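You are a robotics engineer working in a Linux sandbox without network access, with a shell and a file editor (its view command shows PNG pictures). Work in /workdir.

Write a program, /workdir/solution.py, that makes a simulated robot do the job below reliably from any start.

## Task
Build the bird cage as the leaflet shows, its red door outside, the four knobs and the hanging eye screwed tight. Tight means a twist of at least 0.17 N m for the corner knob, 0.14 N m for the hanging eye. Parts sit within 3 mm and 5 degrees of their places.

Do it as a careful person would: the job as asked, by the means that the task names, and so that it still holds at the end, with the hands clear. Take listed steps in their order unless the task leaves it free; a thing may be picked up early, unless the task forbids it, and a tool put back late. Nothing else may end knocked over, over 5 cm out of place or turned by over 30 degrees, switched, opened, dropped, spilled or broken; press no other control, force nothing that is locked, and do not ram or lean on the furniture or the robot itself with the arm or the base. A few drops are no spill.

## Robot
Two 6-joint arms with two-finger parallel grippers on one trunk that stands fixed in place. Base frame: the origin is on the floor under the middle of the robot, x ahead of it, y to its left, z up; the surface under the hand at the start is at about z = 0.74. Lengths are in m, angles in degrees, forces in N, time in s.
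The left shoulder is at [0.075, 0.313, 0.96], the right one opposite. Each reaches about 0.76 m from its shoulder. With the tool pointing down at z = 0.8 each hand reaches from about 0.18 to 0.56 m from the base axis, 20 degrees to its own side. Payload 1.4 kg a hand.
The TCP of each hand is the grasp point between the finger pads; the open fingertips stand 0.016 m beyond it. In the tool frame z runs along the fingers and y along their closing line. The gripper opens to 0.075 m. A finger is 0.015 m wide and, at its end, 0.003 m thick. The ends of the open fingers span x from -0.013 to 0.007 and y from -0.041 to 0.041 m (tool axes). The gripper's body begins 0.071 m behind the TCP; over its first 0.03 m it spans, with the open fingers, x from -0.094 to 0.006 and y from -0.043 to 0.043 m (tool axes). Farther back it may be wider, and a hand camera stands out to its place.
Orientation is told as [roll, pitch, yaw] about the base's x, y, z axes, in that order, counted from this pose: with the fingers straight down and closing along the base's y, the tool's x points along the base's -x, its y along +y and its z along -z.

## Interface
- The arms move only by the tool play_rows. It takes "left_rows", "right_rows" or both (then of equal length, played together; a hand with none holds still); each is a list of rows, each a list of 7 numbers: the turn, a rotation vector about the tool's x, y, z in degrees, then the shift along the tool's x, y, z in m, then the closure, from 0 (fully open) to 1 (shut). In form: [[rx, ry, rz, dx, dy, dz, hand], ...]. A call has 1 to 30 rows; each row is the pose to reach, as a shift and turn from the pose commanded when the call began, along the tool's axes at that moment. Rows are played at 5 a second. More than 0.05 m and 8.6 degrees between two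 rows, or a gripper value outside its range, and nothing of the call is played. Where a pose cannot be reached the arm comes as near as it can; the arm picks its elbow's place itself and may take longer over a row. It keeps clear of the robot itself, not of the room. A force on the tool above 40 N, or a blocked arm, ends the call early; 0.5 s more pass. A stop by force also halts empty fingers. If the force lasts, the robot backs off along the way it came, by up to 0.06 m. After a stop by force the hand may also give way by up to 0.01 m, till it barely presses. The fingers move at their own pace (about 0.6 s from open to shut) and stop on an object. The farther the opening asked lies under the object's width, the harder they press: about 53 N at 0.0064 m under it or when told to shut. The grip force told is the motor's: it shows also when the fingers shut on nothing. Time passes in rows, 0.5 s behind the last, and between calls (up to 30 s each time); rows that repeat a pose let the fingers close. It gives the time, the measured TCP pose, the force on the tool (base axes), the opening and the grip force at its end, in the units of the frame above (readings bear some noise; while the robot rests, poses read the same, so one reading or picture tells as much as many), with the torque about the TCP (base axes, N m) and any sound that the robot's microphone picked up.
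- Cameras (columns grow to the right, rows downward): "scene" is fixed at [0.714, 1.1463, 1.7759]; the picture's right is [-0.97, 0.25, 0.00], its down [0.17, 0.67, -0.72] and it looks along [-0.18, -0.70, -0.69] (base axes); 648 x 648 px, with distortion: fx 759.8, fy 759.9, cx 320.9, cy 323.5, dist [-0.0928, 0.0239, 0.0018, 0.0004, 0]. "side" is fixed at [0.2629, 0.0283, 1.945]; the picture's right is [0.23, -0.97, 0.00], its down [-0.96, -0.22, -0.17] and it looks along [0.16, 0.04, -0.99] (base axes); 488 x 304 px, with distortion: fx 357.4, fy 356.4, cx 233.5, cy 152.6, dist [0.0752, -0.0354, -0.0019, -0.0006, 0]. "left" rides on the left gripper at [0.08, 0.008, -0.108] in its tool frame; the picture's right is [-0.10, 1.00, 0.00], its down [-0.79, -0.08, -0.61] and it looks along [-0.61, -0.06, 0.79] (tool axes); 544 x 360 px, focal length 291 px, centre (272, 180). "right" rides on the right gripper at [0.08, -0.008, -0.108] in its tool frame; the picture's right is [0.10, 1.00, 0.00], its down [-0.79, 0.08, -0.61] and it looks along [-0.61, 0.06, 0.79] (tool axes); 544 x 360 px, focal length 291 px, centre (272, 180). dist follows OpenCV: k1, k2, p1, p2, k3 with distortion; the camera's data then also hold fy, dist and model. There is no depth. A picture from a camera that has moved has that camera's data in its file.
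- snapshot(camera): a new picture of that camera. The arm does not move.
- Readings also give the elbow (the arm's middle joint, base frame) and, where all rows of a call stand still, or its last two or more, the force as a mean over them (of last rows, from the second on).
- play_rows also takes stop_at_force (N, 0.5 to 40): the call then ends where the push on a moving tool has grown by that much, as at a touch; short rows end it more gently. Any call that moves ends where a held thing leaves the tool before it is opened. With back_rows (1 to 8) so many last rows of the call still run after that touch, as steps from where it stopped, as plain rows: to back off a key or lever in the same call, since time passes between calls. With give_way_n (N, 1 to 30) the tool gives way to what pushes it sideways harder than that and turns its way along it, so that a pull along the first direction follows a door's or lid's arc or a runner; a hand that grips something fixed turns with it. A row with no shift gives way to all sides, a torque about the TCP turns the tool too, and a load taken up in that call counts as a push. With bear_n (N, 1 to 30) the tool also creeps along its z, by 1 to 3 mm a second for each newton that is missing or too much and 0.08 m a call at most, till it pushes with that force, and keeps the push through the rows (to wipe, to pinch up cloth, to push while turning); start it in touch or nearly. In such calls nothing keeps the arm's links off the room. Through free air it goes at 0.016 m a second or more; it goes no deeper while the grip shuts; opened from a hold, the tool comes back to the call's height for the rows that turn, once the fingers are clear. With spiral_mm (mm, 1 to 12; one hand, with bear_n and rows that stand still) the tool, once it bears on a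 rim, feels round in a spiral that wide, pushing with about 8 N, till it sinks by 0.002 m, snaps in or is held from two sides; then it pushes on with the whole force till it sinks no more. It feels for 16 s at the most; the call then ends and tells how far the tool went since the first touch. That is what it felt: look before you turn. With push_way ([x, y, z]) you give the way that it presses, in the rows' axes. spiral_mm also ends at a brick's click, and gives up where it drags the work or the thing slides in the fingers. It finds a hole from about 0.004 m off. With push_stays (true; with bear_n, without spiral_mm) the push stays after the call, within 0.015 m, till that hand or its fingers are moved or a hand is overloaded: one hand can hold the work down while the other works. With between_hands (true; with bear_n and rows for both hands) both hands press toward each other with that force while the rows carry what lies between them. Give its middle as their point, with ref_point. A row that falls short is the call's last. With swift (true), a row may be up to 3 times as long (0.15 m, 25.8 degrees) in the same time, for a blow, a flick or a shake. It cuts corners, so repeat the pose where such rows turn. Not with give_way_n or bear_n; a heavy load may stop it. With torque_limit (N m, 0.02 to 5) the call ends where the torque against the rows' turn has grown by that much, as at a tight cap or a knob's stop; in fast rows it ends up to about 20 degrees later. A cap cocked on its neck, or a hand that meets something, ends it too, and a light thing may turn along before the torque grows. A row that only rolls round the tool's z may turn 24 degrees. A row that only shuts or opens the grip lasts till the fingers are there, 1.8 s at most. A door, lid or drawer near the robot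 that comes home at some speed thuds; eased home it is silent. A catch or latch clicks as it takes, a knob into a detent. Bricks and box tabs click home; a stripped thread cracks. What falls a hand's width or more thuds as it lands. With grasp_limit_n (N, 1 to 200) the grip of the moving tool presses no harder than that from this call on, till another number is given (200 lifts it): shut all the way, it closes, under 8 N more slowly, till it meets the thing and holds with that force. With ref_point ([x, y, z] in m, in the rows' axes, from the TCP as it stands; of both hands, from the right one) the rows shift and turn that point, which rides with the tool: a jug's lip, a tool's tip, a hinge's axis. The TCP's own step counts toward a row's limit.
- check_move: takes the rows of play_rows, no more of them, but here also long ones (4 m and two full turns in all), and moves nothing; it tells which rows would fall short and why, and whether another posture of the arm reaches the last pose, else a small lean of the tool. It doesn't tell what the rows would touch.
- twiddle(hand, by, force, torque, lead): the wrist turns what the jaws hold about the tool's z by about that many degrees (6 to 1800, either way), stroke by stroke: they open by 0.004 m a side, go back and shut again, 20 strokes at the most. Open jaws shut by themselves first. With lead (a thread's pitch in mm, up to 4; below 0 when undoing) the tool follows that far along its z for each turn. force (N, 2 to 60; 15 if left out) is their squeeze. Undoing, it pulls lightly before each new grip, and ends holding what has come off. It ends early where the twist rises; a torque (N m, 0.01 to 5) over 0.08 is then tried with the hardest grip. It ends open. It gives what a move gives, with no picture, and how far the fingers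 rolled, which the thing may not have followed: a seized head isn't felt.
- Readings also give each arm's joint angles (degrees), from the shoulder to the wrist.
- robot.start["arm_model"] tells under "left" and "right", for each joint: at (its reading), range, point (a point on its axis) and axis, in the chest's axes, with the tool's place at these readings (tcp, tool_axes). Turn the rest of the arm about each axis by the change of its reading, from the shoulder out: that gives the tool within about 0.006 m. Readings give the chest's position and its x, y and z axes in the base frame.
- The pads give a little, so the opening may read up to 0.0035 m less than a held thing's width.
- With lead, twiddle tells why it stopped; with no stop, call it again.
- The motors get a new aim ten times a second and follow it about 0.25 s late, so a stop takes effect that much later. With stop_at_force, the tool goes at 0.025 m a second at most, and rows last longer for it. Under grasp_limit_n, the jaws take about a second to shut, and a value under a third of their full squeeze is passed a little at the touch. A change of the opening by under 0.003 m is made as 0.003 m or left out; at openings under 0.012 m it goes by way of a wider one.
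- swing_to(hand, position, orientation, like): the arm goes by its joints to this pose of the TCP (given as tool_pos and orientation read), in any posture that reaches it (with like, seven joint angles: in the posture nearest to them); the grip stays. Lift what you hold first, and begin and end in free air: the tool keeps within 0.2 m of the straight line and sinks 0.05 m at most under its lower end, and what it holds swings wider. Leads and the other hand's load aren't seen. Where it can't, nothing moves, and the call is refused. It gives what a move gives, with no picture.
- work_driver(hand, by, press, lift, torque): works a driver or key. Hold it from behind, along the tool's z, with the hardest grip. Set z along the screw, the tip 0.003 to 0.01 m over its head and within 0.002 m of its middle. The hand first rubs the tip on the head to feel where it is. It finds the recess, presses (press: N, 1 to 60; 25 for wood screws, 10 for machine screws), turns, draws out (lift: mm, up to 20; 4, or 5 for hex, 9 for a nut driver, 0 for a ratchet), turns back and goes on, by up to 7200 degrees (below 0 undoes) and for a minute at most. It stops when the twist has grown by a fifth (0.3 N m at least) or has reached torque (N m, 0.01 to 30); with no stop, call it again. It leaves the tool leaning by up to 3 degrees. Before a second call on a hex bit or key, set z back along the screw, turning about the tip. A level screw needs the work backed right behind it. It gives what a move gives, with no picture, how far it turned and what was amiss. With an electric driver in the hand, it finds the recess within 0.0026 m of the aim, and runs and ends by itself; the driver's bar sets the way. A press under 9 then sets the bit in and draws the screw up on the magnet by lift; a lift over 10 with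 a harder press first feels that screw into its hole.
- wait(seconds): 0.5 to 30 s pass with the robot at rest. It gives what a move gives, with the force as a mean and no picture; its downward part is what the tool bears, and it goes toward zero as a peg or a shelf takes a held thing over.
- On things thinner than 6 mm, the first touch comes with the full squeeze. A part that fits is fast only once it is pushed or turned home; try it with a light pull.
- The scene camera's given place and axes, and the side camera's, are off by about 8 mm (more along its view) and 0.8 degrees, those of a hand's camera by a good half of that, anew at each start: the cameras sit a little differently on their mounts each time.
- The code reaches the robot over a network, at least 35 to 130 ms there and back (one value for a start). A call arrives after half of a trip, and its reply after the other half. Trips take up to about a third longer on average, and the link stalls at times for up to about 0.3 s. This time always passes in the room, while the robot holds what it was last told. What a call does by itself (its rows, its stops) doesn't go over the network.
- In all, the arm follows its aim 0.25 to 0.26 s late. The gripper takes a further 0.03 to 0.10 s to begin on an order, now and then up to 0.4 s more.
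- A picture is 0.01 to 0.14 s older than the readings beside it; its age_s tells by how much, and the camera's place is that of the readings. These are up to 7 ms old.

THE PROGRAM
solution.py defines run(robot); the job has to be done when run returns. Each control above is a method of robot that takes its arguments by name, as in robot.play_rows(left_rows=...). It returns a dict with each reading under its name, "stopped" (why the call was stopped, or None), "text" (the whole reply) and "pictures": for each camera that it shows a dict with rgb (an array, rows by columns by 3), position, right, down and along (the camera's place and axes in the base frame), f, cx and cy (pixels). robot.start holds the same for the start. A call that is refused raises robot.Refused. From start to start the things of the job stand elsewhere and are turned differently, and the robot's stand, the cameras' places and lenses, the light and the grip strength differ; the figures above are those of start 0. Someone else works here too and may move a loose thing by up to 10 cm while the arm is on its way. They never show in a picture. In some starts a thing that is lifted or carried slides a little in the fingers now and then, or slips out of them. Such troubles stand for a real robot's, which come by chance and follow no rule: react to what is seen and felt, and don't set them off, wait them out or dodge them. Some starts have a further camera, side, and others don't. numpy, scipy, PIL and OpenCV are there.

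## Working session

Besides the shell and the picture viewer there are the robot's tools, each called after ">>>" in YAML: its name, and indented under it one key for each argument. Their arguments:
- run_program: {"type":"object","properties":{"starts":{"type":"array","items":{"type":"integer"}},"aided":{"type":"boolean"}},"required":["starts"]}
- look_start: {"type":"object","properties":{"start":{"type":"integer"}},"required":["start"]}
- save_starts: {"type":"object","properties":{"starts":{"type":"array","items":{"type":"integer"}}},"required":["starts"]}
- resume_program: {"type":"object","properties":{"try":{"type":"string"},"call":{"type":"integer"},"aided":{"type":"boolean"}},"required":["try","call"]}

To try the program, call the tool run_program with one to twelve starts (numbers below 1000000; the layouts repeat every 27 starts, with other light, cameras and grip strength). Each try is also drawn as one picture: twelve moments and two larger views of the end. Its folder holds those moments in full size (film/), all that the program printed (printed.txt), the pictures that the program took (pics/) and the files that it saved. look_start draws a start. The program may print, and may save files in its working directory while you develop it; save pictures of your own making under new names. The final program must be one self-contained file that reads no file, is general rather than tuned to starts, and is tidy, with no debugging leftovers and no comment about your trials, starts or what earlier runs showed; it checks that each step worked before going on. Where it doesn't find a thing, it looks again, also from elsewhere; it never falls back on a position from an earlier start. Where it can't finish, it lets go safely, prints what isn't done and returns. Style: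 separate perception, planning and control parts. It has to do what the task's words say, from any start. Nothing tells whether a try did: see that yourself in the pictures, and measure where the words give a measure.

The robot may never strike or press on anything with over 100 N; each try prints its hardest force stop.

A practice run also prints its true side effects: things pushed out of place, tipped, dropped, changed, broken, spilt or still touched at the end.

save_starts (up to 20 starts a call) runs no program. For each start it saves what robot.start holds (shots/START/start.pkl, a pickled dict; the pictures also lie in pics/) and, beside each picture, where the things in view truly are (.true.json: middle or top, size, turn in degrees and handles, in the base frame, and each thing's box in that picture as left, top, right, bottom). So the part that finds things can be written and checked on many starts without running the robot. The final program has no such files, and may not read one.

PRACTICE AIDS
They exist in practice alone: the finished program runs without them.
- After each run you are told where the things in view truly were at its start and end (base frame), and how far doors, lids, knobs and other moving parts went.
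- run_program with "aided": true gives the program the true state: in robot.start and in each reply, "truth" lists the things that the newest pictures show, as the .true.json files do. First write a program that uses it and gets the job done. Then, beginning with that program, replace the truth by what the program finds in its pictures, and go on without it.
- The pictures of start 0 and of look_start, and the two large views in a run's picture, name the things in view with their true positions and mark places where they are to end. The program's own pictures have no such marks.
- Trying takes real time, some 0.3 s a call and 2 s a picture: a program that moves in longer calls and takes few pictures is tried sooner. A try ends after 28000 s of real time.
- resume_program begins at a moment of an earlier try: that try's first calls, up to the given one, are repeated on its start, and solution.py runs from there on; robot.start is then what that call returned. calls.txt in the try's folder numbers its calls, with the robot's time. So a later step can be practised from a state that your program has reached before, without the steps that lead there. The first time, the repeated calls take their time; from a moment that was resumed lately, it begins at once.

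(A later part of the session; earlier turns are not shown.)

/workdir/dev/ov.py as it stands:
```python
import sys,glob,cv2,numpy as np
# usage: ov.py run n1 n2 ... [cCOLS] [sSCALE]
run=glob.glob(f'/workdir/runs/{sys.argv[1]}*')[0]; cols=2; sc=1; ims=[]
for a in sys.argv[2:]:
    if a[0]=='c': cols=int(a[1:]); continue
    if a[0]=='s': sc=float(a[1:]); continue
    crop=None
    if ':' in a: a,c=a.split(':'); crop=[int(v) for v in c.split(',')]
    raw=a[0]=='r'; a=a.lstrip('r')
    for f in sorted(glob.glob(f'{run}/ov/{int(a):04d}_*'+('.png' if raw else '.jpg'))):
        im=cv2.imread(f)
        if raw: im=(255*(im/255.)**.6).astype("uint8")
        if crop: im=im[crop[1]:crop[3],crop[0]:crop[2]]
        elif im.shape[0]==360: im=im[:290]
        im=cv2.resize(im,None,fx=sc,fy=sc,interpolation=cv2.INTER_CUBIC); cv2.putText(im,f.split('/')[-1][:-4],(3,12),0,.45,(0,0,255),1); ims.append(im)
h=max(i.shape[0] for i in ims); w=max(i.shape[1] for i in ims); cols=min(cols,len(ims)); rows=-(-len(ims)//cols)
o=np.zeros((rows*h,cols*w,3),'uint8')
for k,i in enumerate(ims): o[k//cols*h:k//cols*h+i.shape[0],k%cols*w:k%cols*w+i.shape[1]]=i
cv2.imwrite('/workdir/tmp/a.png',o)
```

```bash
cd /workdir/dev; ./L 041_start54 150 | sed -n '/^\[739\] CHECK/,/^\[82[0-9]\]/p' | grep -v retry | head -70; ./L 041_start54 150 | grep MOVED | tail -12
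```

```text
[739] CHECKPOINT door 1687s 1236r 187c 356M 244m
[739] route roof 1.3 r[24,0,47]p45>seat
[747] at [-3.6 -0.3 -0.0 | 0.0 -0.3 -0.2] 0.6
[749]     right 0.72 ERR [-2.3  0.9  0.9] tilt e2.0 t2 yaw e31.0 t31 true [138.3 274.   51. ]
[749] hold [-0.3 0.2 -0.1 | -0.1 0.0 0.4]
[751]     right 0.73 ERR [-0.  -0.4  1.3] tilt e1.4 t1 yaw e0.7 t0 true [  1.  -6. 251.]
[751] hold [0.0 0.1 -0.2 | -0.1 0.0 -0.1]
[751] CHECKPOINT over 1716s 1251r 188c 356M 244m
[751] views 133 [0.46 0.47 0.49 0.49 0.49]
[755]     left 0.5 ERR [-0.4 -0.1  1.1] tilt e1.4 t1 yaw e0.8 t0 true [  0.4  -7.3 251. ]
[755] top [0.7 -7.7 45.6 | -0.5 -1.3 0.8] [-0.47 -0.28  0.03 -0.85 -0.3   0.01]
[756] hover [2.0 -2.0 34.2 | -0.4 -0.4 0.0]
[756] views 95 [0.4  0.41 0.42 0.42 0.43]
[760]    poor False 13 0.29
[762]     left 0.54 ERR [-0.6 -0.1  1. ] tilt e0.6 t1 yaw e-0.1 t0 true [  2.9  -2.2 238. ]
[763]     right 0.72 ERR [-0.6 -0.2  1. ] tilt e0.6 t1 yaw e-0.1 t0 true [  2.9  -2.2 238. ]
[763]   doubt 0.36
[763]   seen [2.6 -2.6 32.5 | -0.4 -0.5 -0.1]
[764] down [0.1 -1.0 14.9 | -0.0 -0.1 0.0]
[765]    poor False 13 0.28
[767]    poor True 13 0.29
[767]     left 0.54 ERR [-0.9 -0.2  1. ] tilt e0.4 t0 yaw e0.0 t0 true [  1.3  -0.6 220. ]
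[768]     right 0.7 ERR [-0.9 -0.2  1.3] tilt e0.3 t0 yaw e0.0 t0 true [  1.3  -0.6 220. ]
[768]   seen [0.5 -0.8 14.8 | 0.0 -0.3 0.0]
[769] bottom [-1.8 0.6 6.1 | 0.5 0.8 0.1] [1.1, -1.4, 4.5]
[770]     left 0.53 ERR [-0.5 -0.1  0.9] tilt e1.1 t1 yaw e-0.1 t0 true [ -0.3   0.9 212. ]
[771]    poor False 10 0.23
[773]    poor True 10 0.23
[773]     right 0.7 ERR [-0.6 -0.   1.2] tilt e1.1 t1 yaw e-0.1 t0 true [ -0.3   0.9 212. ]
[773]   seen [-1.4 1.3 6.7 | 0.7 0.8 -0.1]
[777]    poor False 7 0.29
[779]    poor True 7 0.29
[779]   judge [array([0.42, 0.25]), array([1.09, 0.58])]
[779]   left [-1.3 1.1 6.3 | 0.8 0.9 0.0] ERR [-0.5 -0.3  0.8] tilt e1.2 t1 yaw e0.0 t0 true [ -0.3   0.9 212. ]
[779] TROUBLE the roof is not down in its seat
[783] route roof 1.1 l[0,0,47]p45>seat
[787]    poor False 16 0.3
[793] at [-0.9 0.3 0.9 | -0.1 0.1 -0.0] 0.6
[795]     left 0.59 ERR [-0.2 -0.4  1.6] tilt e1.7 t2 yaw e-0.0 t0 true [  0.3  -0.9 243. ]
[795] hold [-0.1 0.1 0.5 | 0.1 -0.5 0.1]
[797]     left 0.61 ERR [-0.6 -0.1  1.8] tilt e1.5 t2 yaw e-0.1 t0 true [ -0.6  -1.3 252. ]
[797] hold [0.1 0.0 0.1 | -0.0 -0.1 -0.0]
[797] CHECKPOINT over 1809s 1315r 199c 356M 244m
[797] views 139 [0.36 0.37 0.37 0.38 0.38]
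[800]     right 0.46 ERR [-0.2 -0.6  0.5] tilt e1.7 t2 yaw e-0.0 t0 true [ -0.9  -0.3 253. ]
[800] top [-2.1 -1.0 47.0 | -0.1 1.7 -0.0] [-0.02  0.15 -0.25 -0.13 -1.07 -0.06]
[801] hover [0.4 -0.1 31.5 | -0.5 -0.0 0.0]
[801] views 151 [0.35 0.36 0.37 0.37 0.37]
[803]     right 0.56 ERR [-0.4 -0.4  0.5] tilt e0.6 t1 yaw e0.0 t0 true [  0.9   0.3 236. ]
[804]     left 0.59 ERR [-0.5 -0.2  0.3] tilt e0.6 t1 yaw e0.1 t0 true [  0.9   0.3 236. ]
[804]   doubt 0.33
[804]   seen [0.4 -0.2 29.8 | -0.6 0.0 0.1]
[805] down [0.3 0.1 15.6 | 0.1 0.0 0.0]
[806]     right 0.52 ERR [ 0.3 -0.7  0.8] tilt e0.1 t0 yaw e0.1 t0 true [  0.9   0.3 221. ]
[807]     left 0.54 ERR [ 0.2 -0.6  0.6] tilt e0.1 t0 yaw e0.0 t0 true [  0.9   0.3 221. ]
[807]   seen [1.1 -0.3 15.1 | -0.0 0.1 0.0]
[808] bottom [1.2 1.5 5.7 | 0.8 -0.3 -0.1] [-4.4, 0.9, 2.2]
[809]     right 0.57 ERR [-0.2 -0.7  0.4] tilt e1.4 t1 yaw e-0.0 t0 true [  1.6   1.6 212. ]
[810]     left 0.56 ERR [-0.2 -0.7  0.4] tilt e1.4 t1 yaw e-0.0 t0 true [  1.6   1.6 212. ]
[810]   seen [0.8 1.4 5.9 | 0.9 1.0 -0.0]
[813]    poor False 16 0.34
[815]    poor True 16 0.34
[816]   judge [array([0.58, 0.33]), array([1.07, 0.55])]
[816]   left [1.0 1.5 6.0 | 0.4 1.3 0.0] ERR [ 0.1 -0.4  0.5] tilt e1.4 t1 yaw e0.0 t0 true [  1.6   1.6 212. ]
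[816] TROUBLE the roof is not down in its seat
[821] route roof 1.9 l[0,0,47]p60>seat
[180] MOVED base [394.  -2. 838.] 71.0 0 from estimate 3
[679] MOVED door [577. 565. 768.] 157.0 90 from estimate 17
[864] MOVED base [401.  -4. 843.] 71.0 4 from estimate 10
[864] MOVED doorway [331.  19. 848.] -110.0 4 from estimate 13
[864] MOVED door [319.  23. 818.] -110.0 4 from estimate 13
[864] MOVED post [368. 113. 844.] -108.0 4 from estimate 12
[864] MOVED post [301. -76. 844.] 160.0 4 from estimate 12
[864] MOVED roof [408.  -9. 956.] -110.0 5 from estimate 16
[1203] MOVED base [397.  -2. 838.] 70.0 0 from estimate 4
```

```bash
cd /workdir/dev; ./L 041_start54 150 | grep -E "  left \[" | cut -c1-150 | head -22;  ./L 041_start54 150 | sed -n '/^\[1071\] TROUBLE/,/^\[1110\] CHECK/p' | grep -E "seen|down|bottom|left \[|hover"; python ov.py 041_start54 c2 s1.4 770 773 809 810
```

```text
[155]   left [0.6 -0.3 0.9 | -0.4 0.1 -0.3] ERR [-0.3  0.3  0.9] tilt e0.4 t0 yaw e-0.3 t0 true [ 0.9 -0.5 28. ]
[216]   left [-1.0 0.8 -0.0 | -0.4 -0.3 -0.3] ERR [-0.1 -1.  -0. ] tilt e0.5 t0 yaw e44.7 t2 true [-61.   32.9  34. ]
[263]   left [-0.5 0.1 0.1 | 0.2 -0.3 -0.0] ERR [ 0.3 -0.6  0.1] tilt e0.4 t0 yaw e45.0 t40 true [ 59.1 -30.4  34. ]
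[295]   left [0.1 0.1 0.0 | -0.0 -0.1 -0.3] ERR [-0.5  0.7  0.5] tilt e0.1 t0 yaw e-0.3 t-1 true [28.6 21.5 58. ]
[326]   left [0.3 -0.0 0.2 | -0.0 0.1 0.0] ERR [-0.3  0.1  0.7] tilt e0.1 t0 yaw e0.0 t0 true [-27.3 -22.1  58. ]
[359]   left [0.1 0.4 0.3 | -0.1 0.1 2.9] ERR [-0.3 -0.   0.3] tilt e0.1 t0 yaw e2.9 t2 true [100.5  70.6  95. ]
[387]   left [-0.5 0.5 -0.0 | 0.0 -0.4 0.2] ERR [-1.4 -1.  -8. ] tilt e0.4 t0 yaw e0.2 t-14 true [-99.7  71.4 103. ]
[417]   left [-0.4 0.4 0.1 | -0.1 0.1 0.4] ERR [0.4 1.  0.1] tilt e0.1 t0 yaw e0.4 t0 true [ 99.4 -70.5  95. ]
[447]   left [0.2 0.7 0.3 | 0.2 -0.1 -0.9] ERR [ 0.3 -1.3  0.3] tilt e0.3 t0 yaw e-0.9 t1 true [-100.2  -68.3   95. ]
[517]   left [-0.1 0.4 -0.2 | -0.2 -0.3 0.2] ERR [-0.6 -0.9 -0.5] tilt e0.4 t0 yaw e0.2 t0 true [-99.9   1.5  99. ]
[548]   left [0.5 0.3 -0.1 | -0.2 0.1 -1.1] ERR [-0.9  0.6  0.6] tilt e0.2 t0 yaw e-1.1 t0 true [101.5   0.1  98. ]
[596]   left [0.7 0.1 -0.0 | -0.2 0.1 -0.0] ERR [-1.3 -0.2 -0.3] tilt e0.2 t0 yaw e-0.0 t0 true [ 2.2 70.5 99. ]
[644]   left [0.7 0.3 -0.2 | 0.2 0.2 -0.4] ERR [0.5 0.8 0.5] tilt e0.3 t0 yaw e-0.4 t-1 true [  0.4 -74.9  98. ]
[739]   left [0.1 0.3 0.5 | 0.5 -0.2 -0.6] ERR [-0.2 -0.3 -0.6] tilt e0.8 t1 yaw e-1.0 t-1 true [  0.8 -85.4  68. ]
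[779]   left [-1.3 1.1 6.3 | 0.8 0.9 0.0] ERR [-0.5 -0.3  0.8] tilt e1.2 t1 yaw e0.0 t0 true [ -0.3   0.9 212. ]
[816]   left [1.0 1.5 6.0 | 0.4 1.3 0.0] ERR [ 0.1 -0.4  0.5] tilt e1.4 t1 yaw e0.0 t0 true [  1.6   1.6 212. ]
[852]   left [0.3 1.1 6.1 | 0.5 1.2 0.1] ERR [-0.6 -0.7  0.6] tilt e1.3 t1 yaw e0.1 t0 true [  1.6   1.6 212. ]
[927]   left [-1.2 1.5 6.4 | 1.1 0.6 -0.1] ERR [-0.9  0.9  0.9] tilt e1.2 t1 yaw e-0.1 t0 true [  0.   0. 212.]
[965]   left [-1.0 0.6 5.5 | 0.9 1.4 0.0] ERR [-0.2  0.1  1. ] tilt e1.7 t2 yaw e0.0 t0 true [  0.   0. 211.]
[998]   left [-1.0 0.4 5.3 | 0.6 1.7 -0.2] ERR [-1.  -0.3  0.7] tilt e1.8 t2 yaw e-0.2 t0 true [  0.9   0.3 211. ]
[1036]   left [-0.8 0.5 5.6 | 0.6 1.6 -0.0] ERR [-0.9 -0.2  1.1] tilt e1.7 t2 yaw e-0.0 t0 true [  0.9   0.3 211. ]
[1071]   left [-0.8 0.6 5.2 | 0.5 1.7 0.0] ERR [-0.8  0.   0.7] tilt e1.8 t2 yaw e0.0 t0 true [  0.9   0.3 211. ]
[1071] TROUBLE the roof is not down in its seat
[1093] hover [0.1 -3.0 32.2 | -0.5 -0.7 0.6]
[1096]   seen [0.4 -3.2 31.8 | -0.5 -0.8 0.6]
[1097] down [0.0 -0.9 13.6 | -0.4 -0.3 0.2]
[1101]   seen [0.5 -0.5 13.4 | -0.3 -0.4 -0.1]
[1102] bottom [-0.7 0.9 5.6 | 0.5 0.4 0.0] [2.8, 1.3, 2.1]
[1104]   seen [-0.4 0.7 6.1 | 0.5 0.4 -0.1]
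[1110]   left [0.3 -0.1 0.3 | -0.0 -0.0 -0.2] ERR [-1.   0.5  0.8] tilt e0.0 t0 yaw e-0.2 t0 true [  1.3  -0.6 206. ]
```

View /workdir/tmp/a.png

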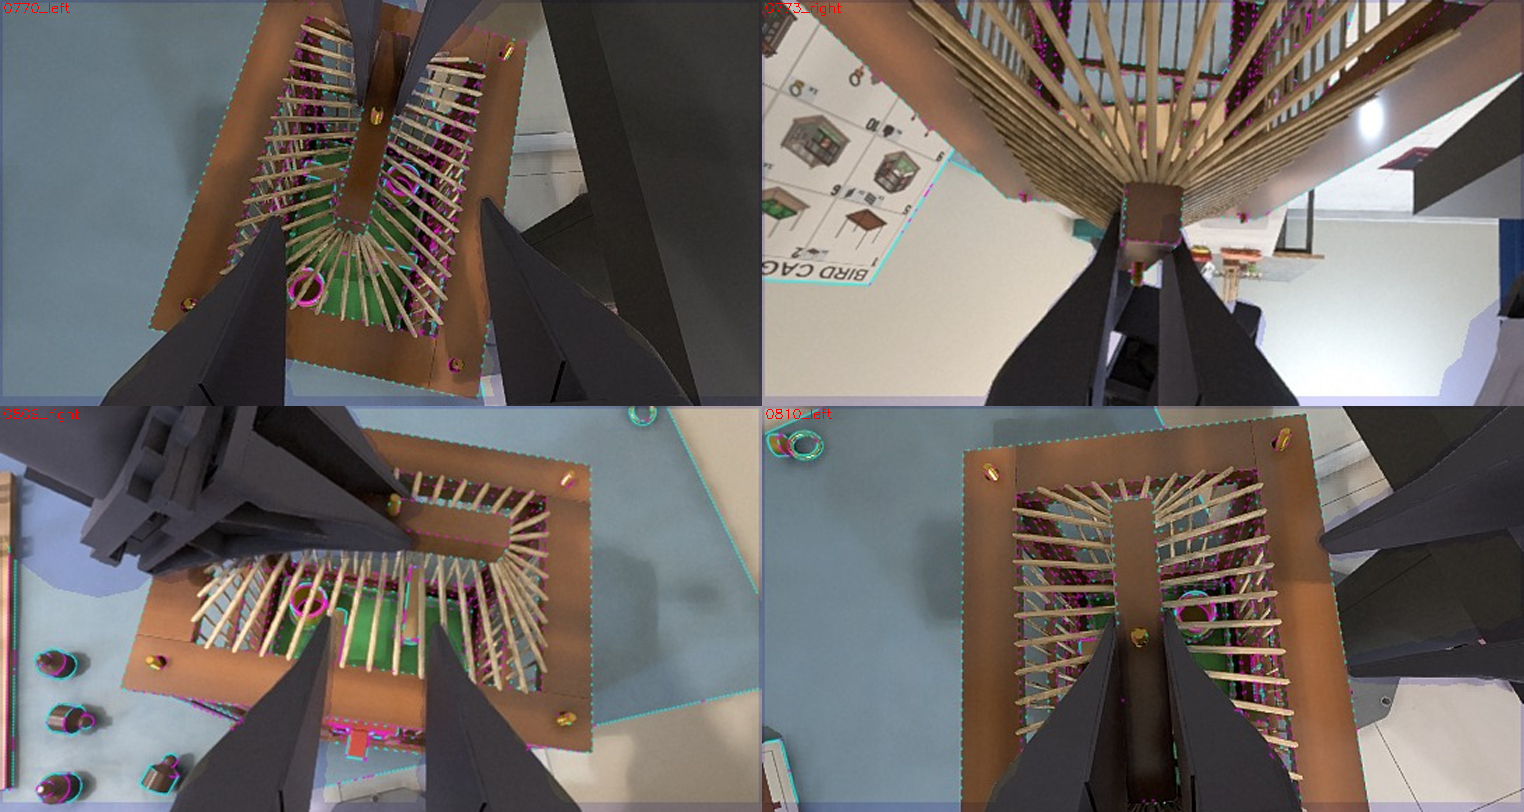

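```bash
cd /workdir/dev; ./L 041_start54 170 | sed -n '/^\[359\] CHECK/,/^\[387\] CHECK/p'; ./L 041_start92 170 | sed -n '/^\[441\] CHECK/,/^\[534\] CHECK/p' | grep -v retry | head -60
```

```text
[359] CHECKPOINT post 1 861s 719r 124c 356M 239m
[359] route post 2 0.9 l[0,0,125]p60>seat
[366] at [-1.7 -0.8 -0.1 | -0.2 -0.0 0.1] -1.3
[368]     left 0.35 ERR [ 0.8 -0.9  0.5] tilt e1.9 t1 yaw e17.1 t19 true [-376.5 -144.4  146. ]
[368] hold [1.5 1.5 -3.6 | 0.5 1.5 1.1]
[370]     left 0.44 ERR [-1.2 -0.1  1.3] tilt e0.7 t1 yaw e-0.4 t2 true [-100.    69.2  303. ]
[370] hold [-1.1 -0.5 1.4 | 0.6 -0.7 0.1]
[370] CHECKPOINT over 884s 730r 124c 356M 239m
[370] views 84 [0.53 0.57 0.58 0.58 0.6 ]
[372]     right 0.6 ERR [-0.5  0.4  1.4] tilt e1.4 t1 yaw e0.8 t2 true [-99.   69.5 303. ]
[372] top [2.4 0.6 209.4 | 0.5 -1.4 0.8] [ 0.11  0.07 -0.39  0.02  0.07  0.  ]
[373] hover [0.1 -2.4 190.1 | -0.8 -0.1 -0.3]
[373] views 77 [0.45 0.51 0.52 0.52 0.52]
[375]    retry 1 post 2 0.23 0.34
[375]    retry 1 post 2 0.23 0.38
[375]     right 0.38 ERR [-4.6 -2.5 -3.7] tilt e1.1 t1 yaw e10.3 t1 true [-99.7  68.3 284. ]
[376]     left 0.4 ERR [-3.9 -2.2  0.3] tilt e1.6 t1 yaw e8.1 t1 true [-99.7  68.3 284. ]
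[376]   doubt 0.6
[376]   seen [-1.3 -3.3 189.3 | 0.3 -1.6 8.1]
[377] down [1.3 1.2 172.9 | -0.0 0.0 0.3]
[378]    retry 1 post 2 0.25 0.39
[378]     right 0.39 ERR [-4.5 -2.5 -2.6] tilt e0.5 t2 yaw e7.2 t-7 true [-96.9  72.4 269. ]
[379]    align [7.6 1.7 6.6 | 0.2 -1.1 1.3] 1.35
[379]     left 0.36 ERR [-3.9 -2.3 -1.3] tilt e1.0 t2 yaw e8.4 t-7 true [-96.9  72.4 269. ]
[379]   seen [-1.8 -0.7 172.7 | -0.5 0.8 8.4]
[381] bottom [-1.5 -0.4 5.4 | 0.2 -0.1 0.5] [-2.2, 2.1, 3.7]
[382]    retry 1 post 2 0.09 0.16
[382]    retry 1 post 2 0.09 0.17
[382]     right 0.09 ERR [-2.1 -2.4 -2.7] tilt e0.2 t0 yaw e0.6 t-14 true [-99.7  71.4 103. ]
[383]     left 0.43 ERR [-3.7 -2.1 -1.8] tilt e0.2 t0 yaw e0.7 t-14 true [-99.7  71.4 103. ]
[383]   seen [-3.2 -0.8 6.2 | -0.0 -0.1 0.7]
[387]   judge [array([0.65, 0.48]), array([0.63, 0.51])]
[387]   left [-0.5 0.5 -0.0 | 0.0 -0.4 0.2] ERR [-1.4 -1.  -8. ] tilt e0.4 t0 yaw e0.2 t-14 true [-99.7  71.4 103. ]
[387] CHECKPOINT post 2 913s 752r 128c 356M 239m
[441] CHECKPOINT post 3 1051s 941r 210c 375M 219m
[441] route post 4 0.5 l[0,0,125]p45>seat
[448] at [-0.7 0.9 -1.0 | 0.1 -0.3 0.2] -0.8
[450]     left 0.68 ERR [ 0.5 -1.4 16.7] tilt e0.2 t1 yaw e18.6 t18 true [-446.5 -127.2  128. ]
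[450] hold [-0.7 0.5 0.7 | -0.2 -0.5 0.2]
[452]     left 0.59 ERR [ 0.6  0.7 16.8] tilt e0.0 t1 yaw e-0.1 t-1 true [-99.8 -71.3 286. ]
[452] hold [-1.0 -0.0 1.0 | 0.0 -0.7 -0.0]
[452] CHECKPOINT over 1073s 952r 211c 375M 219m
[452] views 48 [0.62 0.64 0.65 0.65 0.65]
[454]     right 0.49 ERR [-6.3 -5.2 15.7] tilt e2.3 t1 yaw e9.5 t-1 true [-98.9 -71.  287. ]
[454] top [-8.3 -5.7 207.8 | 0.6 2.3 9.5] [ 0.04 -0.24 -0.06 -0.23  0.09 -0.14]
[455] hover [2.9 0.1 196.8 | 0.6 -0.3 -0.8]
[455] views 47 [1.56 1.63 1.65 1.66 1.69]
[457]     right 0.29 ERR [-4.4 -4.3 18. ] tilt e1.1 t3 yaw e0.6 t-10 true [-93.5 -65.1 276. ]
[458]     left 0.48 ERR [-1.4 -0.5 27.9] tilt e3.7 t3 yaw e-4.5 t-10 true [-93.5 -65.1 276. ]
[458]   doubt 6.63
[458] views 72 [1.39 1.4  1.45 1.52 1.54]
[460]     right 0.49 ERR [-5.3 -2.6 28. ] tilt e1.9 t3 yaw e-4.3 t-10 true [-93.5 -65.1 276. ]
[461]     left 0.47 ERR [-2.1 -2.  30.4] tilt e2.1 t3 yaw e-4.6 t-10 true [-93.5 -65.1 276. ]
[461]   doubt 0.67
[461]   seen [7.3 3.6 211.4 | 0.5 -2.0 -4.6]
[462] down [1.6 31.4 208.2 | 7.7 -0.8 0.8]
[463]     right 0.55 ERR [-1.2  0.3 20.2] tilt e4.0 t4 yaw e-0.3 t-5 true [-99.4 -56.5 275. ]
[464]    align [-4.7 -2.7 -0.4 | 0.3 -0.8 0.3] 1.21
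[464]     left 0.61 ERR [-0.4  0.2 19.7] tilt e3.1 t4 yaw e0.0 t-5 true [-99.4 -56.5 275. ]
[464]   seen [0.1 9.4 199.8 | -3.1 0.1 0.0]
[465] hover [-1.9 0.6 186.5 | -0.3 0.3 0.8]
[466]     right 0.47 ERR [-0.7 -0.7 18.2] tilt e0.6 t1 yaw e1.1 t-4 true [-100.8  -68.5  262. ]
[466]   seen [-1.8 -0.0 185.2 | -0.6 0.2 1.1]
[467] down [-1.5 -0.0 174.7 | 0.1 0.2 0.2]
[468]     right 0.49 ERR [-0.8 -0.5 18. ] tilt e0.4 t0 yaw e0.8 t-5 true [-100.5  -69.4  252. ]
[469]     left 0.59 ERR [-0.5 -0.4 18.5] tilt e0.3 t0 yaw e-0.9 t-5 true [-100.5  -69.4  252. ]
[469]   seen [-1.3 -0.1 175.5 | -0.2 0.3 -0.9]
[471] MOVED base [415.   1. 838.] -110.0 0 from estimate 10
[471] bottom [-3.2 16.4 17.1 | 3.7 0.3 1.2] [-8.0, 4.6, 12.3]
[472]     right 0.14 ERR [-3.1  9.6 16.9] tilt e3.7 t0 yaw e1.3 t-1 true [-99.  -70.1  95. ]
[473]    align [0.6 1.3 0.6 | -0.1 0.0 0.3] 1.13
[473]     left 0.5 ERR [-0.8  9.3 17.7] tilt e6.8 t0 yaw e1.1 t-1 true [-99.  -70.1  95. ]
[473]   seen [1.3 18.6 18.3 | 6.7 -0.9 1.1]
[474] MOVED base [422.   2. 838.] -113.0 0 from estimate 15
[474] MOVED tray [422.   2. 768.] -113.0 0 from estimate 15
[474] MOVED perch [431. -33. 798.] 157.0 0 from estimate 12
[474] MOVED cup [370. -41. 774.] 111.0 0 from estimate 13
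[474] MOVED perch [413.  36. 798.] 158.0 0 from estimate 17
[474] MOVED cup [474.  45. 774.] 108.0 0 from estimate 17
[474] bottom [-4.7 28.0 17.7 | 5.7 -0.1 1.8] [-7.2, 6.1, 8.9]
[475]     right 0.08 ERR [-3.3 19.6 17.3] tilt e5.7 t1 yaw e1.9 t3 true [-99.8 -69.5  95. ]
[476]     left 0.62 ERR [-5.6 16.2 16.7] tilt e1.7 t1 yaw e2.2 t3 true [-99.8 -69.5  95. ]
[476]   seen [-6.3 18.9 16.8 | 1.6 0.6 2.2]
[477] MOVED post [397. 122. 835.] -112.0 0 from estimate 18
[477] MOVED post [319. -62. 835.] -113.0 0 from estimate 13
[477] MOVED post [526.  66. 835.] 158.0 0 from estimate 19
[480]   judge [array([0.31, 0.26]), array([0.77, 0.57])]
[480]   left [-5.8 17.3 16.6 | 1.5 0.1 0.5] ERR [-5.  15.1 16.6] tilt e1.5 t0 yaw e0.5 t1 true [-100.7  -69.9   95. ]
[480] TROUBLE the post 4 is not down in its seat
[483] route post 4 1.4 r[0,0,145]p60>seat
[490] at [-1.6 1.0 -0.8 | -0.2 -0.2 0.1] -26.1
[491] TROUBLE the right hand missed the post 4
[507]    score post 4 10.8 [380. 107. 843.] 0
[507] found post 4 [380.31 106.59 843.4 ] [407.82 116.15 851.67] 0
```

```bash
cd /workdir/dev; cat ../src/f_world.py
```

```text
# ---------------------------------------------------------------------------- perception: the model of the room

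STATE_SIZE = 240
ON_TABLE = spread((1, 1, 0.15), (0.05, 0.05, 1))
SUPPORTED, PLAIN = 0.16, 0.33  # shares of a thing's edges that a picture has to show


class Belief:
    """One Gaussian over the errors of all that is estimated: arms, cameras and things."""

    def __init__(self):
        self.cov, self.owners, self.used = np.zeros((STATE_SIZE, STATE_SIZE)), [], 0

    def add(self, owner, covariance):
        span = slice(self.used, self.used + len(covariance))
        self.cov[span, span], self.used = covariance, span.stop
        self.owners.append(owner)
        return span

    def renew(self, span, slopes, noise):
        """Makes a span of the errors a linear function of the present errors, plus noise."""
        rows = slopes @ self.cov
        self.cov[span], self.cov[:, span] = rows, rows.T
        self.cov[span, span] = rows @ slopes.T + noise

    def save(self):
        """The present estimates, to go back to."""
        holders = self.owners + [owner.arm for owner in self.owners if isinstance(owner, Tool)]
        return self.cov.copy(), [(holder, dict(vars(holder))) for holder in holders]

    def restore(self, saved):
        self.cov = saved[0].copy()
        for holder, values in saved[1]:
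            vars(holder).update(values)

    def learn(self, slopes, sharpness, pull):
        """Takes in a measurement of slopes @ errors, given by its information matrix and vector."""
        cross = self.cov @ slopes.T
        gain = np.linalg.inv(np.eye(len(pull)) + sharpness @ slopes @ cross)
        change = cross @ gain @ pull
        self.cov -= cross @ gain @ sharpness @ cross.T
        self.cov = (self.cov + self.cov.T) / 2
        for owner in self.owners:
            owner.correct(change[owner.span])


class Room:
    """The base frame."""

    def pose(self):
        return np.eye(4)

    def slopes(self):
        """How the pose shifts and turns with the belief's errors."""
        return np.zeros((6, STATE_SIZE))

    def seen_from(self, other):
        """The pose in another frame, and its slopes there."""
        T, F = self.pose(), other.pose()
        return inv(F) @ T, twice(F[:3, :3].T) @ (self.slopes() - lever(T[:3, 3] - F[:3, 3]) @ other.slopes())


class Frame(Room):
    """A frame that rides on a parent, at a pose that is estimated."""

    def __init__(self, belief, parent, local, covariance):
        self.belief, self.parent, self.local = belief, parent, local
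        self.span = belief.add(self, covariance)

    def pose(self):
        return self.parent.pose() @ self.local

    def slopes(self):
        R = self.parent.pose()[:3, :3]
        slopes = lever(R @ self.local[:3, 3]) @ self.parent.slopes()
        slopes[:, self.span] += twice(R)
        return slopes

    def correct(self, change):
        self.local = nudge(self.local, change)

    def reset(self, parent, local, covariance):
        self.parent, self.local = parent, local
        self.belief.renew(self.span, np.zeros((6, STATE_SIZE)), covariance)

    def attach(self, parent):
        self.local, slopes = self.seen_from(parent)
        self.parent = parent
        self.belief.renew(self.span, slopes, 0)

    def loosen(self, covariance, about=(0, 0, 0)):
        """Allows for an unseen move about one of its own points, given along the parent's axes."""
        carry = lever(-self.local[:3, :3] @ about)
        self.belief.cov[self.span, self.span] += carry @ covariance @ carry.T


class Tool(Room):
    """An arm's true tool frame: its joints are off by offsets, drift, sag and backlash, its foot by a pose."""

    DRIFT = np.array([0.05, 0.04, 0.04, 0.05, 0.06, 0.06]) * DEG

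    def __init__(self, belief, hand):
        self.belief, self.arm, self.hand = belief, Kinematics(hand), hand
        self.arm.foot = nudge(self.arm.foot, np.array([0, 0, 0, 0.1, -0.9, 0]) * DEG)
        self.errors = np.array([np.zeros(6), np.zeros(6), (0, 0.05, 0.1, 0.35, 1.7, 0), (-0.15, -0.02, 0, 0, -0.05, -0.02)]) * DEG
        sizes = np.concatenate([np.array([0.7, 0.7, 0.7, 3.5, 1.5, 2.7]) * DEG, self.DRIFT,
                                np.array([0, 0.04, 0.1, 0.3, 0.5, 0.3, 0.05, 0.02, 0.02, 0.02, 0.04, 0.03]) * DEG,
                                np.full(3, 0.006), np.array([0.3, 0.5, 0.05]) * DEG])
        root = np.diag(sizes)
        working = self.arm.inverse(pose((0.4, 0.25 * self.arm.side, 0.85), TOOL_DOWN))
        root[24:27, :6] = -self.arm.jacobian(working)[:3] * sizes[:6]
        self.span = belief.add(self, root @ root.T)
        self.reading, self.lash, self.opening, self.cache = working, np.zeros(6), FULL_OPENING, None

    def read(self, reading, opening, way=()):
        """Takes in new readings of the joints, which got there by the given way."""
        steps = np.diff(np.vstack([self.reading, *way, reading]), axis=0)
        for step in steps[:-1] if len(way) else steps:
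            self.lash = np.clip(self.lash + step / (0.3 * DEG), -1, 1)
        kept = math.exp(-np.linalg.norm(steps, axis=1).sum() / (15 * DEG))
        drift = slice(self.span.start + 6, self.span.start + 12)
        self.belief.renew(drift, kept * np.eye(STATE_SIZE)[drift], (1 - kept ** 2) * np.diag(self.DRIFT ** 2))
        self.errors[1] *= kept
        self.reading, self.opening, self.cache = reading, opening, None

    def strain(self, size, lasting=0.0):
        """Allows for the links' bending under a new load or a touch, and for offsets that have been learnt amiss."""
        errors = slice(self.span.start, self.span.start + 12)
        self.belief.cov[errors, errors] += np.diag(np.outer((lasting, size), (0.5, 0.3, 0.3, 0.6, 1, 1)).ravel() ** 2)

    def state(self):
        if self.cache is None:
            weight = self.arm.weight(self.reading + self.errors[0])
            factors = np.array([np.ones(6), np.ones(6), weight, self.lash])
            q = self.reading + (factors * self.errors).sum(0)
            T, slopes = self.arm.forward(q), np.zeros((6, STATE_SIZE))
            slopes[:, self.span] = np.hstack([np.tile(self.arm.jacobian(q), 4) * factors.ravel(),
                                              lever(T[:3, 3] - self.arm.foot[:3, 3])])
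            self.cache = q, T, slopes
        return self.cache

    def joints(self):
        return self.state()[0]

    def pose(self):
        return self.state()[1]

    def slopes(self):
        return self.state()[2]

    def doubt(self):
        """By what angle the tool may be off."""
        return math.sqrt(np.trace(self.slopes()[3:] @ self.belief.cov @ self.slopes()[3:].T))

    def readings_at(self, q, lash=0.0):
        """What the joints read when they truly stand at q."""
        return q - self.errors[0] - self.errors[1] - self.errors[2] * self.arm.weight(q) - self.errors[3] * lash

    def correct(self, change):
        self.errors = self.errors + change[:24].reshape(4, 6)
        self.arm.foot, self.cache = nudge(self.arm.foot, change[24:]), None


class Thing(Frame):
    """A part of the kit or of the furniture."""

    def __init__(self, belief, parent, name):
        super().__init__(belief, parent, np.eye(4), ON_TABLE)
        self.name, self.kind = name, KINDS[name.split()[0]]
        self.known, self.stands, self.grasp, self.source, self.misses = False, False, None, None, 0

    def middle(self):
        return apply(self.pose(), self.kind.middle)

    def line(self):
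        """The thing and those that carry it."""
        return [self] + (self.parent.line() if isinstance(self.parent, Thing) else [])


class World:
    """What is known of the arms, the cameras and the things, and how pictures improve on it."""

    COUNTS = {"cup": 2, "perch": 2, "post": 4, "short": 2, "knob": 4}

    def __init__(self):
        self.belief, self.room, self.rng = Belief(), Room(), np.random.default_rng(1)
        self.tools = {hand: Tool(self.belief, hand) for hand in HANDS}
        self.cameras = {hand: Frame(self.belief, tool, tool.arm.mount, spread((3, 3, 4.5), 0.3)) for hand, tool in self.tools.items()}
        names = [f"{kind} {k + 1}" if kind in self.COUNTS else kind for kind in KINDS for k in range(self.COUNTS.get(kind, 1))]
        self.things = {name: Thing(self.belief, self.room, name) for name in names}
        # A hand's camera always sees what that hand holds from the same side, and so always with the same error.
        self.guises = {hand: Frame(self.belief, self.room, np.eye(4), ON_TABLE) for hand in HANDS}

    def known(self):
        return [thing for thing in self.things.values() if all(one.known for one in thing.line())]

    def solids(self):
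        """The things that are known, and those that are missed where they stood and may still be near."""
        return [thing for thing in self.things.values() if all(one.known or one.stands for one in thing.line())]

    def lose(self, thing):
        thing.known, thing.stands = False, not isinstance(thing.parent, Tool) and (thing.known or thing.stands)
        thing.attach(self.room)

    def family(self, thing):
        """A thing and the parts that are fitted to it."""
        return [thing] + [one for one in self.things.values() if one.known and thing in one.line()[1:]]

    def assembly(self, thing):
        """What a thing looks like with the parts that are fitted to it."""
        family, shape = self.family(thing), Shape()
        for one in family:
            shape.include(one.kind.shape, inv(thing.pose()) @ one.pose())
        return Kind(shape) if len(family) > 1 else thing.kind

    def all(self, kind):
        return [thing for thing in self.things.values() if thing.kind is KINDS[kind]]

    def held(self, hand):
        return next((thing for thing in self.known() if thing.parent is self.tools[hand]), None)

    def hold(self, thing):
        """The hold that a hand has on a thing, as it now sits in the fingers."""
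        return Hold(thing.parent.hand, Grasp(inv(thing.local), thing.grasp.hold, thing.grasp.opening, 0.0))

    def take(self, name, data):
        """Makes a picture of a camera's data, with the robot blanked out."""
        picture = Picture(data)
        if name not in self.cameras:
            self.cameras[name] = Frame(self.belief, self.room, picture.given, spread(9, 0.7))
        picture.name, picture.camera, picture.place = name, self.cameras[name], self.cameras[name].pose()
        self.blank_out(picture, {hand: tool.joints() for hand, tool in self.tools.items()})
        return picture

    def blank_out(self, picture, joints):
        for hand, tool in self.tools.items():
            centres, radii = tool.arm.body(joints[hand], tool.opening)
            slopes = tool.seen_from(picture.camera)[1][:3]
            doubt = 1.5 * math.sqrt(np.linalg.eigvalsh(slopes @ self.belief.cov @ slopes.T)[-1])
            first = len(tool.arm.balls) if hand == picture.name else 0
            picture.hide(apply(inv(picture.place), centres[0, first:]), 1.2 * radii[first:] + doubt + 0.5 * MM)
        if picture.name in HANDS:
            picture.sight[PALM_ROW:] = 0

    def imagine(self, hand, q, camera):
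        """An empty picture, as a hand would take it at the joint angles q."""
        picture = Picture(dict(rgb=np.zeros((360, 544, 3), np.uint8), f=291, cx=272, cy=180, position=camera[:3, 3],
                               right=camera[:3, 0], down=camera[:3, 1], along=camera[:3, 2]))
        picture.name, picture.camera, picture.place = hand, self.cameras[hand], camera
        self.blank_out(picture, {name: q if name == hand else tool.joints() for name, tool in self.tools.items()})
        return picture

    def plainness(self, picture, points):
        """How well a picture shows points: 1 from near, less from afar, 0 if hidden."""
        into = inv(picture.place)
        points = apply(into, points)
        pixels, distance = picture.project(points), np.linalg.norm(points, axis=1)
        shown = picture.shows(pixels, points[:, 2]) & (np.abs(pixels - picture.centre) < picture.centre - 15).all(1)
        tracer = Tracer(picture, [(thing.kind.shape, into @ thing.pose()) for thing in self.known()])
        shown[shown] = tracer.cast(pixels[shown])[1] > points[shown, 2] - 0.02
        return shown * np.clip((0.6 - distance) / 0.3, 0, 1)

    def foresee(self, hand, q, camera, thing, group):
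        """How far off, across its way down, a thing would be known to be after a hand's view of it and a group."""
        picture = self.imagine(hand, q, camera)
        things = self.known()
        placed = [(one.kind.shape, inv(camera) @ one.pose()) for one in things]
        marks = Marks(picture, placed, [i for i, one in enumerate(things) if one is thing or one in group])
        marks.offsets, marks.fits = np.zeros((len(marks.pixel), 1)), 0.6 * marks.due(slice(None))[:, None] ** 2
        T, error = inv(camera) @ thing.pose(), np.zeros((6, 6))
        for rows in map(np.flatnonzero, (marks.body == things.index(thing), marks.body != things.index(thing))):
            weak = np.linalg.inv(spread(10, 5))
            seen = marks.settle(rows, marks.slopes(rows, T[:3, 3]), np.zeros(6), weak, np.zeros(6), (0.8,)).sharpness if len(rows) else 0
            error += np.linalg.inv(seen + weak) + self.floor(picture, T)
        turn = twice(camera[:3, :3])
        return self.doubt(thing, group[0], np.linalg.inv(turn @ error @ turn.T))

    def doubt(self, thing, target, gained=0):
        """How far a thing's lower corners may be off, across their way down to a target, with some more information."""
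        slopes = twice(target.pose()[:3, :3]) @ thing.seen_from(target)[1]
        after = np.linalg.inv(np.linalg.inv(slopes @ self.belief.cov @ slopes.T + spread(0.1, 0.05)) + gained)
        ends = [lever(thing.pose()[:3, :3] @ (corner * (1, 1, 0)))[:2] for corner in (thing.kind.shape.lo, thing.kind.shape.hi)]
        return math.sqrt(np.mean([np.trace(end @ after @ end.T) for end in ends]))

    def sight_fingers(self, hand, data):
        """Learns from the outline of a hand's open fingers how its camera sits on it."""
        picture, tool = Picture(data), self.tools[hand]
        T, slopes = tool.seen_from(self.cameras[hand])
        guess, evidence = fit_body(lambda U: FingerMarks(picture, U, tool.opening), T, slopes @ self.belief.cov @ slopes.T,
                                   36, self.rng)
        if evidence.support > 0.45:
            self.take_in(T, slopes, guess, evidence, spread(0.15, 0.15))
        return evidence.support

    def take_in(self, T, slopes, guess, evidence, floor):
        """Takes in the evidence of edges that were sought round a guess, trusting it less where it surprises."""
        expected = slopes @ self.belief.cov @ slopes.T
        pull = evidence.pull - evidence.sharpness @ gap(T, guess)
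        move = expected @ np.linalg.solve(np.eye(6) + evidence.sharpness @ (expected + floor), pull)
        surprise = move @ np.linalg.solve(expected + 1e-12 * np.eye(6), move)
        soften = np.linalg.inv(np.eye(6) + evidence.sharpness @ (floor + max(surprise / 16 - 1, 0) * expected))
        self.belief.learn(slopes, soften @ evidence.sharpness, soften @ pull)

    def apparent(self, picture, thing):
        """The frame in which a thing appears to a picture's camera."""
        return self.guises[picture.name] if thing.parent is self.tools.get(picture.name) else thing

    def placed(self, picture, things):
        into = inv(picture.camera.pose())
        return [(thing.kind.shape, into @ self.apparent(picture, thing).pose()) for thing in things]

    def blur(self, marks, rows, slopes, origin):
        """By how many pixels marks may be off."""
        rates = marks.slopes(rows, origin)
        return math.sqrt(np.mean(rates @ (slopes @ self.belief.cov @ slopes.T) * rates) * 6)

    def observe(self, picture, only=None):
        """Fits the known things to a picture; gives the support that each thing in view finds there."""
        things, supports, leaders = self.known(), {}, set()
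        frames = [self.apparent(picture, thing) for thing in things]
        pending = [i for i, thing in enumerate(things) if only is None or thing in only]
        while pending:
            placed = self.placed(picture, things)
            marks = Marks(picture, placed, pending)
            rows = {i: np.flatnonzero(marks.body == i) for i in pending}
            pending = [i for i in pending if len(rows[i]) >= 10]
            blurs = {i: self.blur(marks, rows[i], frames[i].seen_from(picture.camera)[1], placed[i][1][:3, 3]) for i in pending}
            done = sorted((i for i in pending if blurs[i] < 1.6), key=lambda i: -len(rows[i]))
            if done:
                marks.search(4, 3)
                for i in done:
                    supports[things[i]] = self.refine(marks, rows[i], frames[i], placed[i][1])
            elif pending:
                lead = min(pending, key=lambda i: blurs[i] / len(rows[i]) ** 2)
                into = twice(inv(picture.camera.pose())[:3, :3] @ things[lead].pose()[:3, :3])
                group = [i for i in pending if i == lead or lead not in leaders and self.blur(
                    marks, rows[i], into @ frames[i].seen_from(frames[lead])[1], placed[i][1][:3, 3]) < min(3, blurs[lead] / 2)]
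                support = self.lock(picture, frames[lead], placed, group, blurs[lead])
                leaders.add(lead)
                if len(group) == 1:
                    supports[things[lead]], done = support, [lead]
            pending = [i for i in pending if i not in done]
        picture.place = picture.camera.pose()
        return supports

    def retry(self, picture, things, widen):
        """Fits things to a picture anew with more room for error, and keeps the outcome if they then fit much better."""
        before, saved = sum(picture.supports.get(thing, 0) for thing in things), self.belief.save()
        widen()
        supports = self.observe(picture, things)
        log("   retry", len(things), things[0].name, round(before, 2), round(sum(supports.values()), 2))
        if sum(supports.values()) > 1.2 * before + 0.08:
            picture.supports |= supports
        else:
            self.belief.restore(saved)
            picture.place = picture.camera.pose()

    def floor(self, picture, T):
        """The part of a fit's error that more edges do not lessen."""
        distance, ray = max(np.linalg.norm(T[:3, 3]), 0.1), np.append(T[:3, 3], np.zeros(3))
        return spread(0.05 + 0.12 * distance / picture.f / MM, 0.05) + 0.002 ** 2 * np.outer(ray, ray)

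    def refine(self, marks, rows, thing, guess):
        T, slopes = thing.seen_from(marks.picture.camera)
        mean, precision = gap(T, guess), np.linalg.inv(slopes @ self.belief.cov @ slopes.T + self.floor(marks.picture, T))
        evidence = marks.settle(rows, marks.slopes(rows, guess[:3, 3]), mean, precision, mean, (2, 1.4, 1, 0.8, 0.8))
        if evidence.support > SUPPORTED:
            self.take_in(T, slopes, guess, evidence, self.floor(marks.picture, T))
        return evidence.support

    def lock(self, picture, thing, placed, group, blur):
        """Seeks a thing whose place is in doubt, together with those that are well known relative to it."""
        T, slopes = thing.seen_from(picture.camera)

        def make_marks(U):
            carry = U @ inv(T)
            return Marks(picture, [(shape, carry @ V if i in group else V) for i, (shape, V) in enumerate(placed)], group)

        floor = self.floor(picture, T) * (1 if len(group) == 1 else 9)
        guess, evidence = fit_body(make_marks, T, slopes @ self.belief.cov @ slopes.T + floor, min(3.5 * blur, 60), self.rng)
        if evidence and evidence.support > SUPPORTED:
            self.take_in(T, slopes, guess, evidence, floor)
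        return evidence.support if evidence else 0.0

    def grip(self, thing, hold):
        """Notes that a hand has shut on a thing, which the pads have then squared and centred."""
        tool, grasp = self.tools[hold.hand], hold.grasp
        if not isinstance(thing.parent, Tool):
            thing.source = thing.pose()
        thing.attach(tool)
        thing.grasp = grasp
        tool.strain(0.2 * DEG)
        thing.loosen(spread((0.7, 2, 0.7), (3, 1.5, 3)), grasp.centre)
        guise, axes = self.guises[hold.hand], twice(thing.local[:3, :3].T @ self.cameras[hold.hand].local[:3, :3])
        guise.reset(thing, np.eye(4), 0)
        guise.loosen(axes @ spread((0.15, 0.2, 1.5), (0.8, 0.8, 0.15)) @ axes.T, grasp.centre)
        if grasp.flat is None:
            thing.loosen(spread(2, (4, 4, 12)), grasp.centre)
            return
        centre, across = apply(thing.local, grasp.centre), thing.local[:3, :3] @ grasp.across
        slopes = np.zeros((3, STATE_SIZE))
        slopes[:, thing.span] = np.vstack([lever(centre - thing.local[:3, 3])[1], lever(across)[[0, 2]] * (0, 0, 0, 1, 1, 1)])
        sharpness = np.diag(np.array([0.4 * MM, *[(1 if grasp.flat else 3) * DEG] * 2]) ** -2)
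        self.belief.learn(slopes, sharpness, -sharpness @ (centre[1], across[0], across[2]))

    def expect(self, thing, parent, local, covariance):
        """Takes in that a thing must be near a pose in another frame."""
        T, slopes = thing.seen_from(parent)
        sharpness = np.linalg.inv(covariance)
        self.belief.learn(slopes, sharpness, sharpness @ gap(local, T))
```

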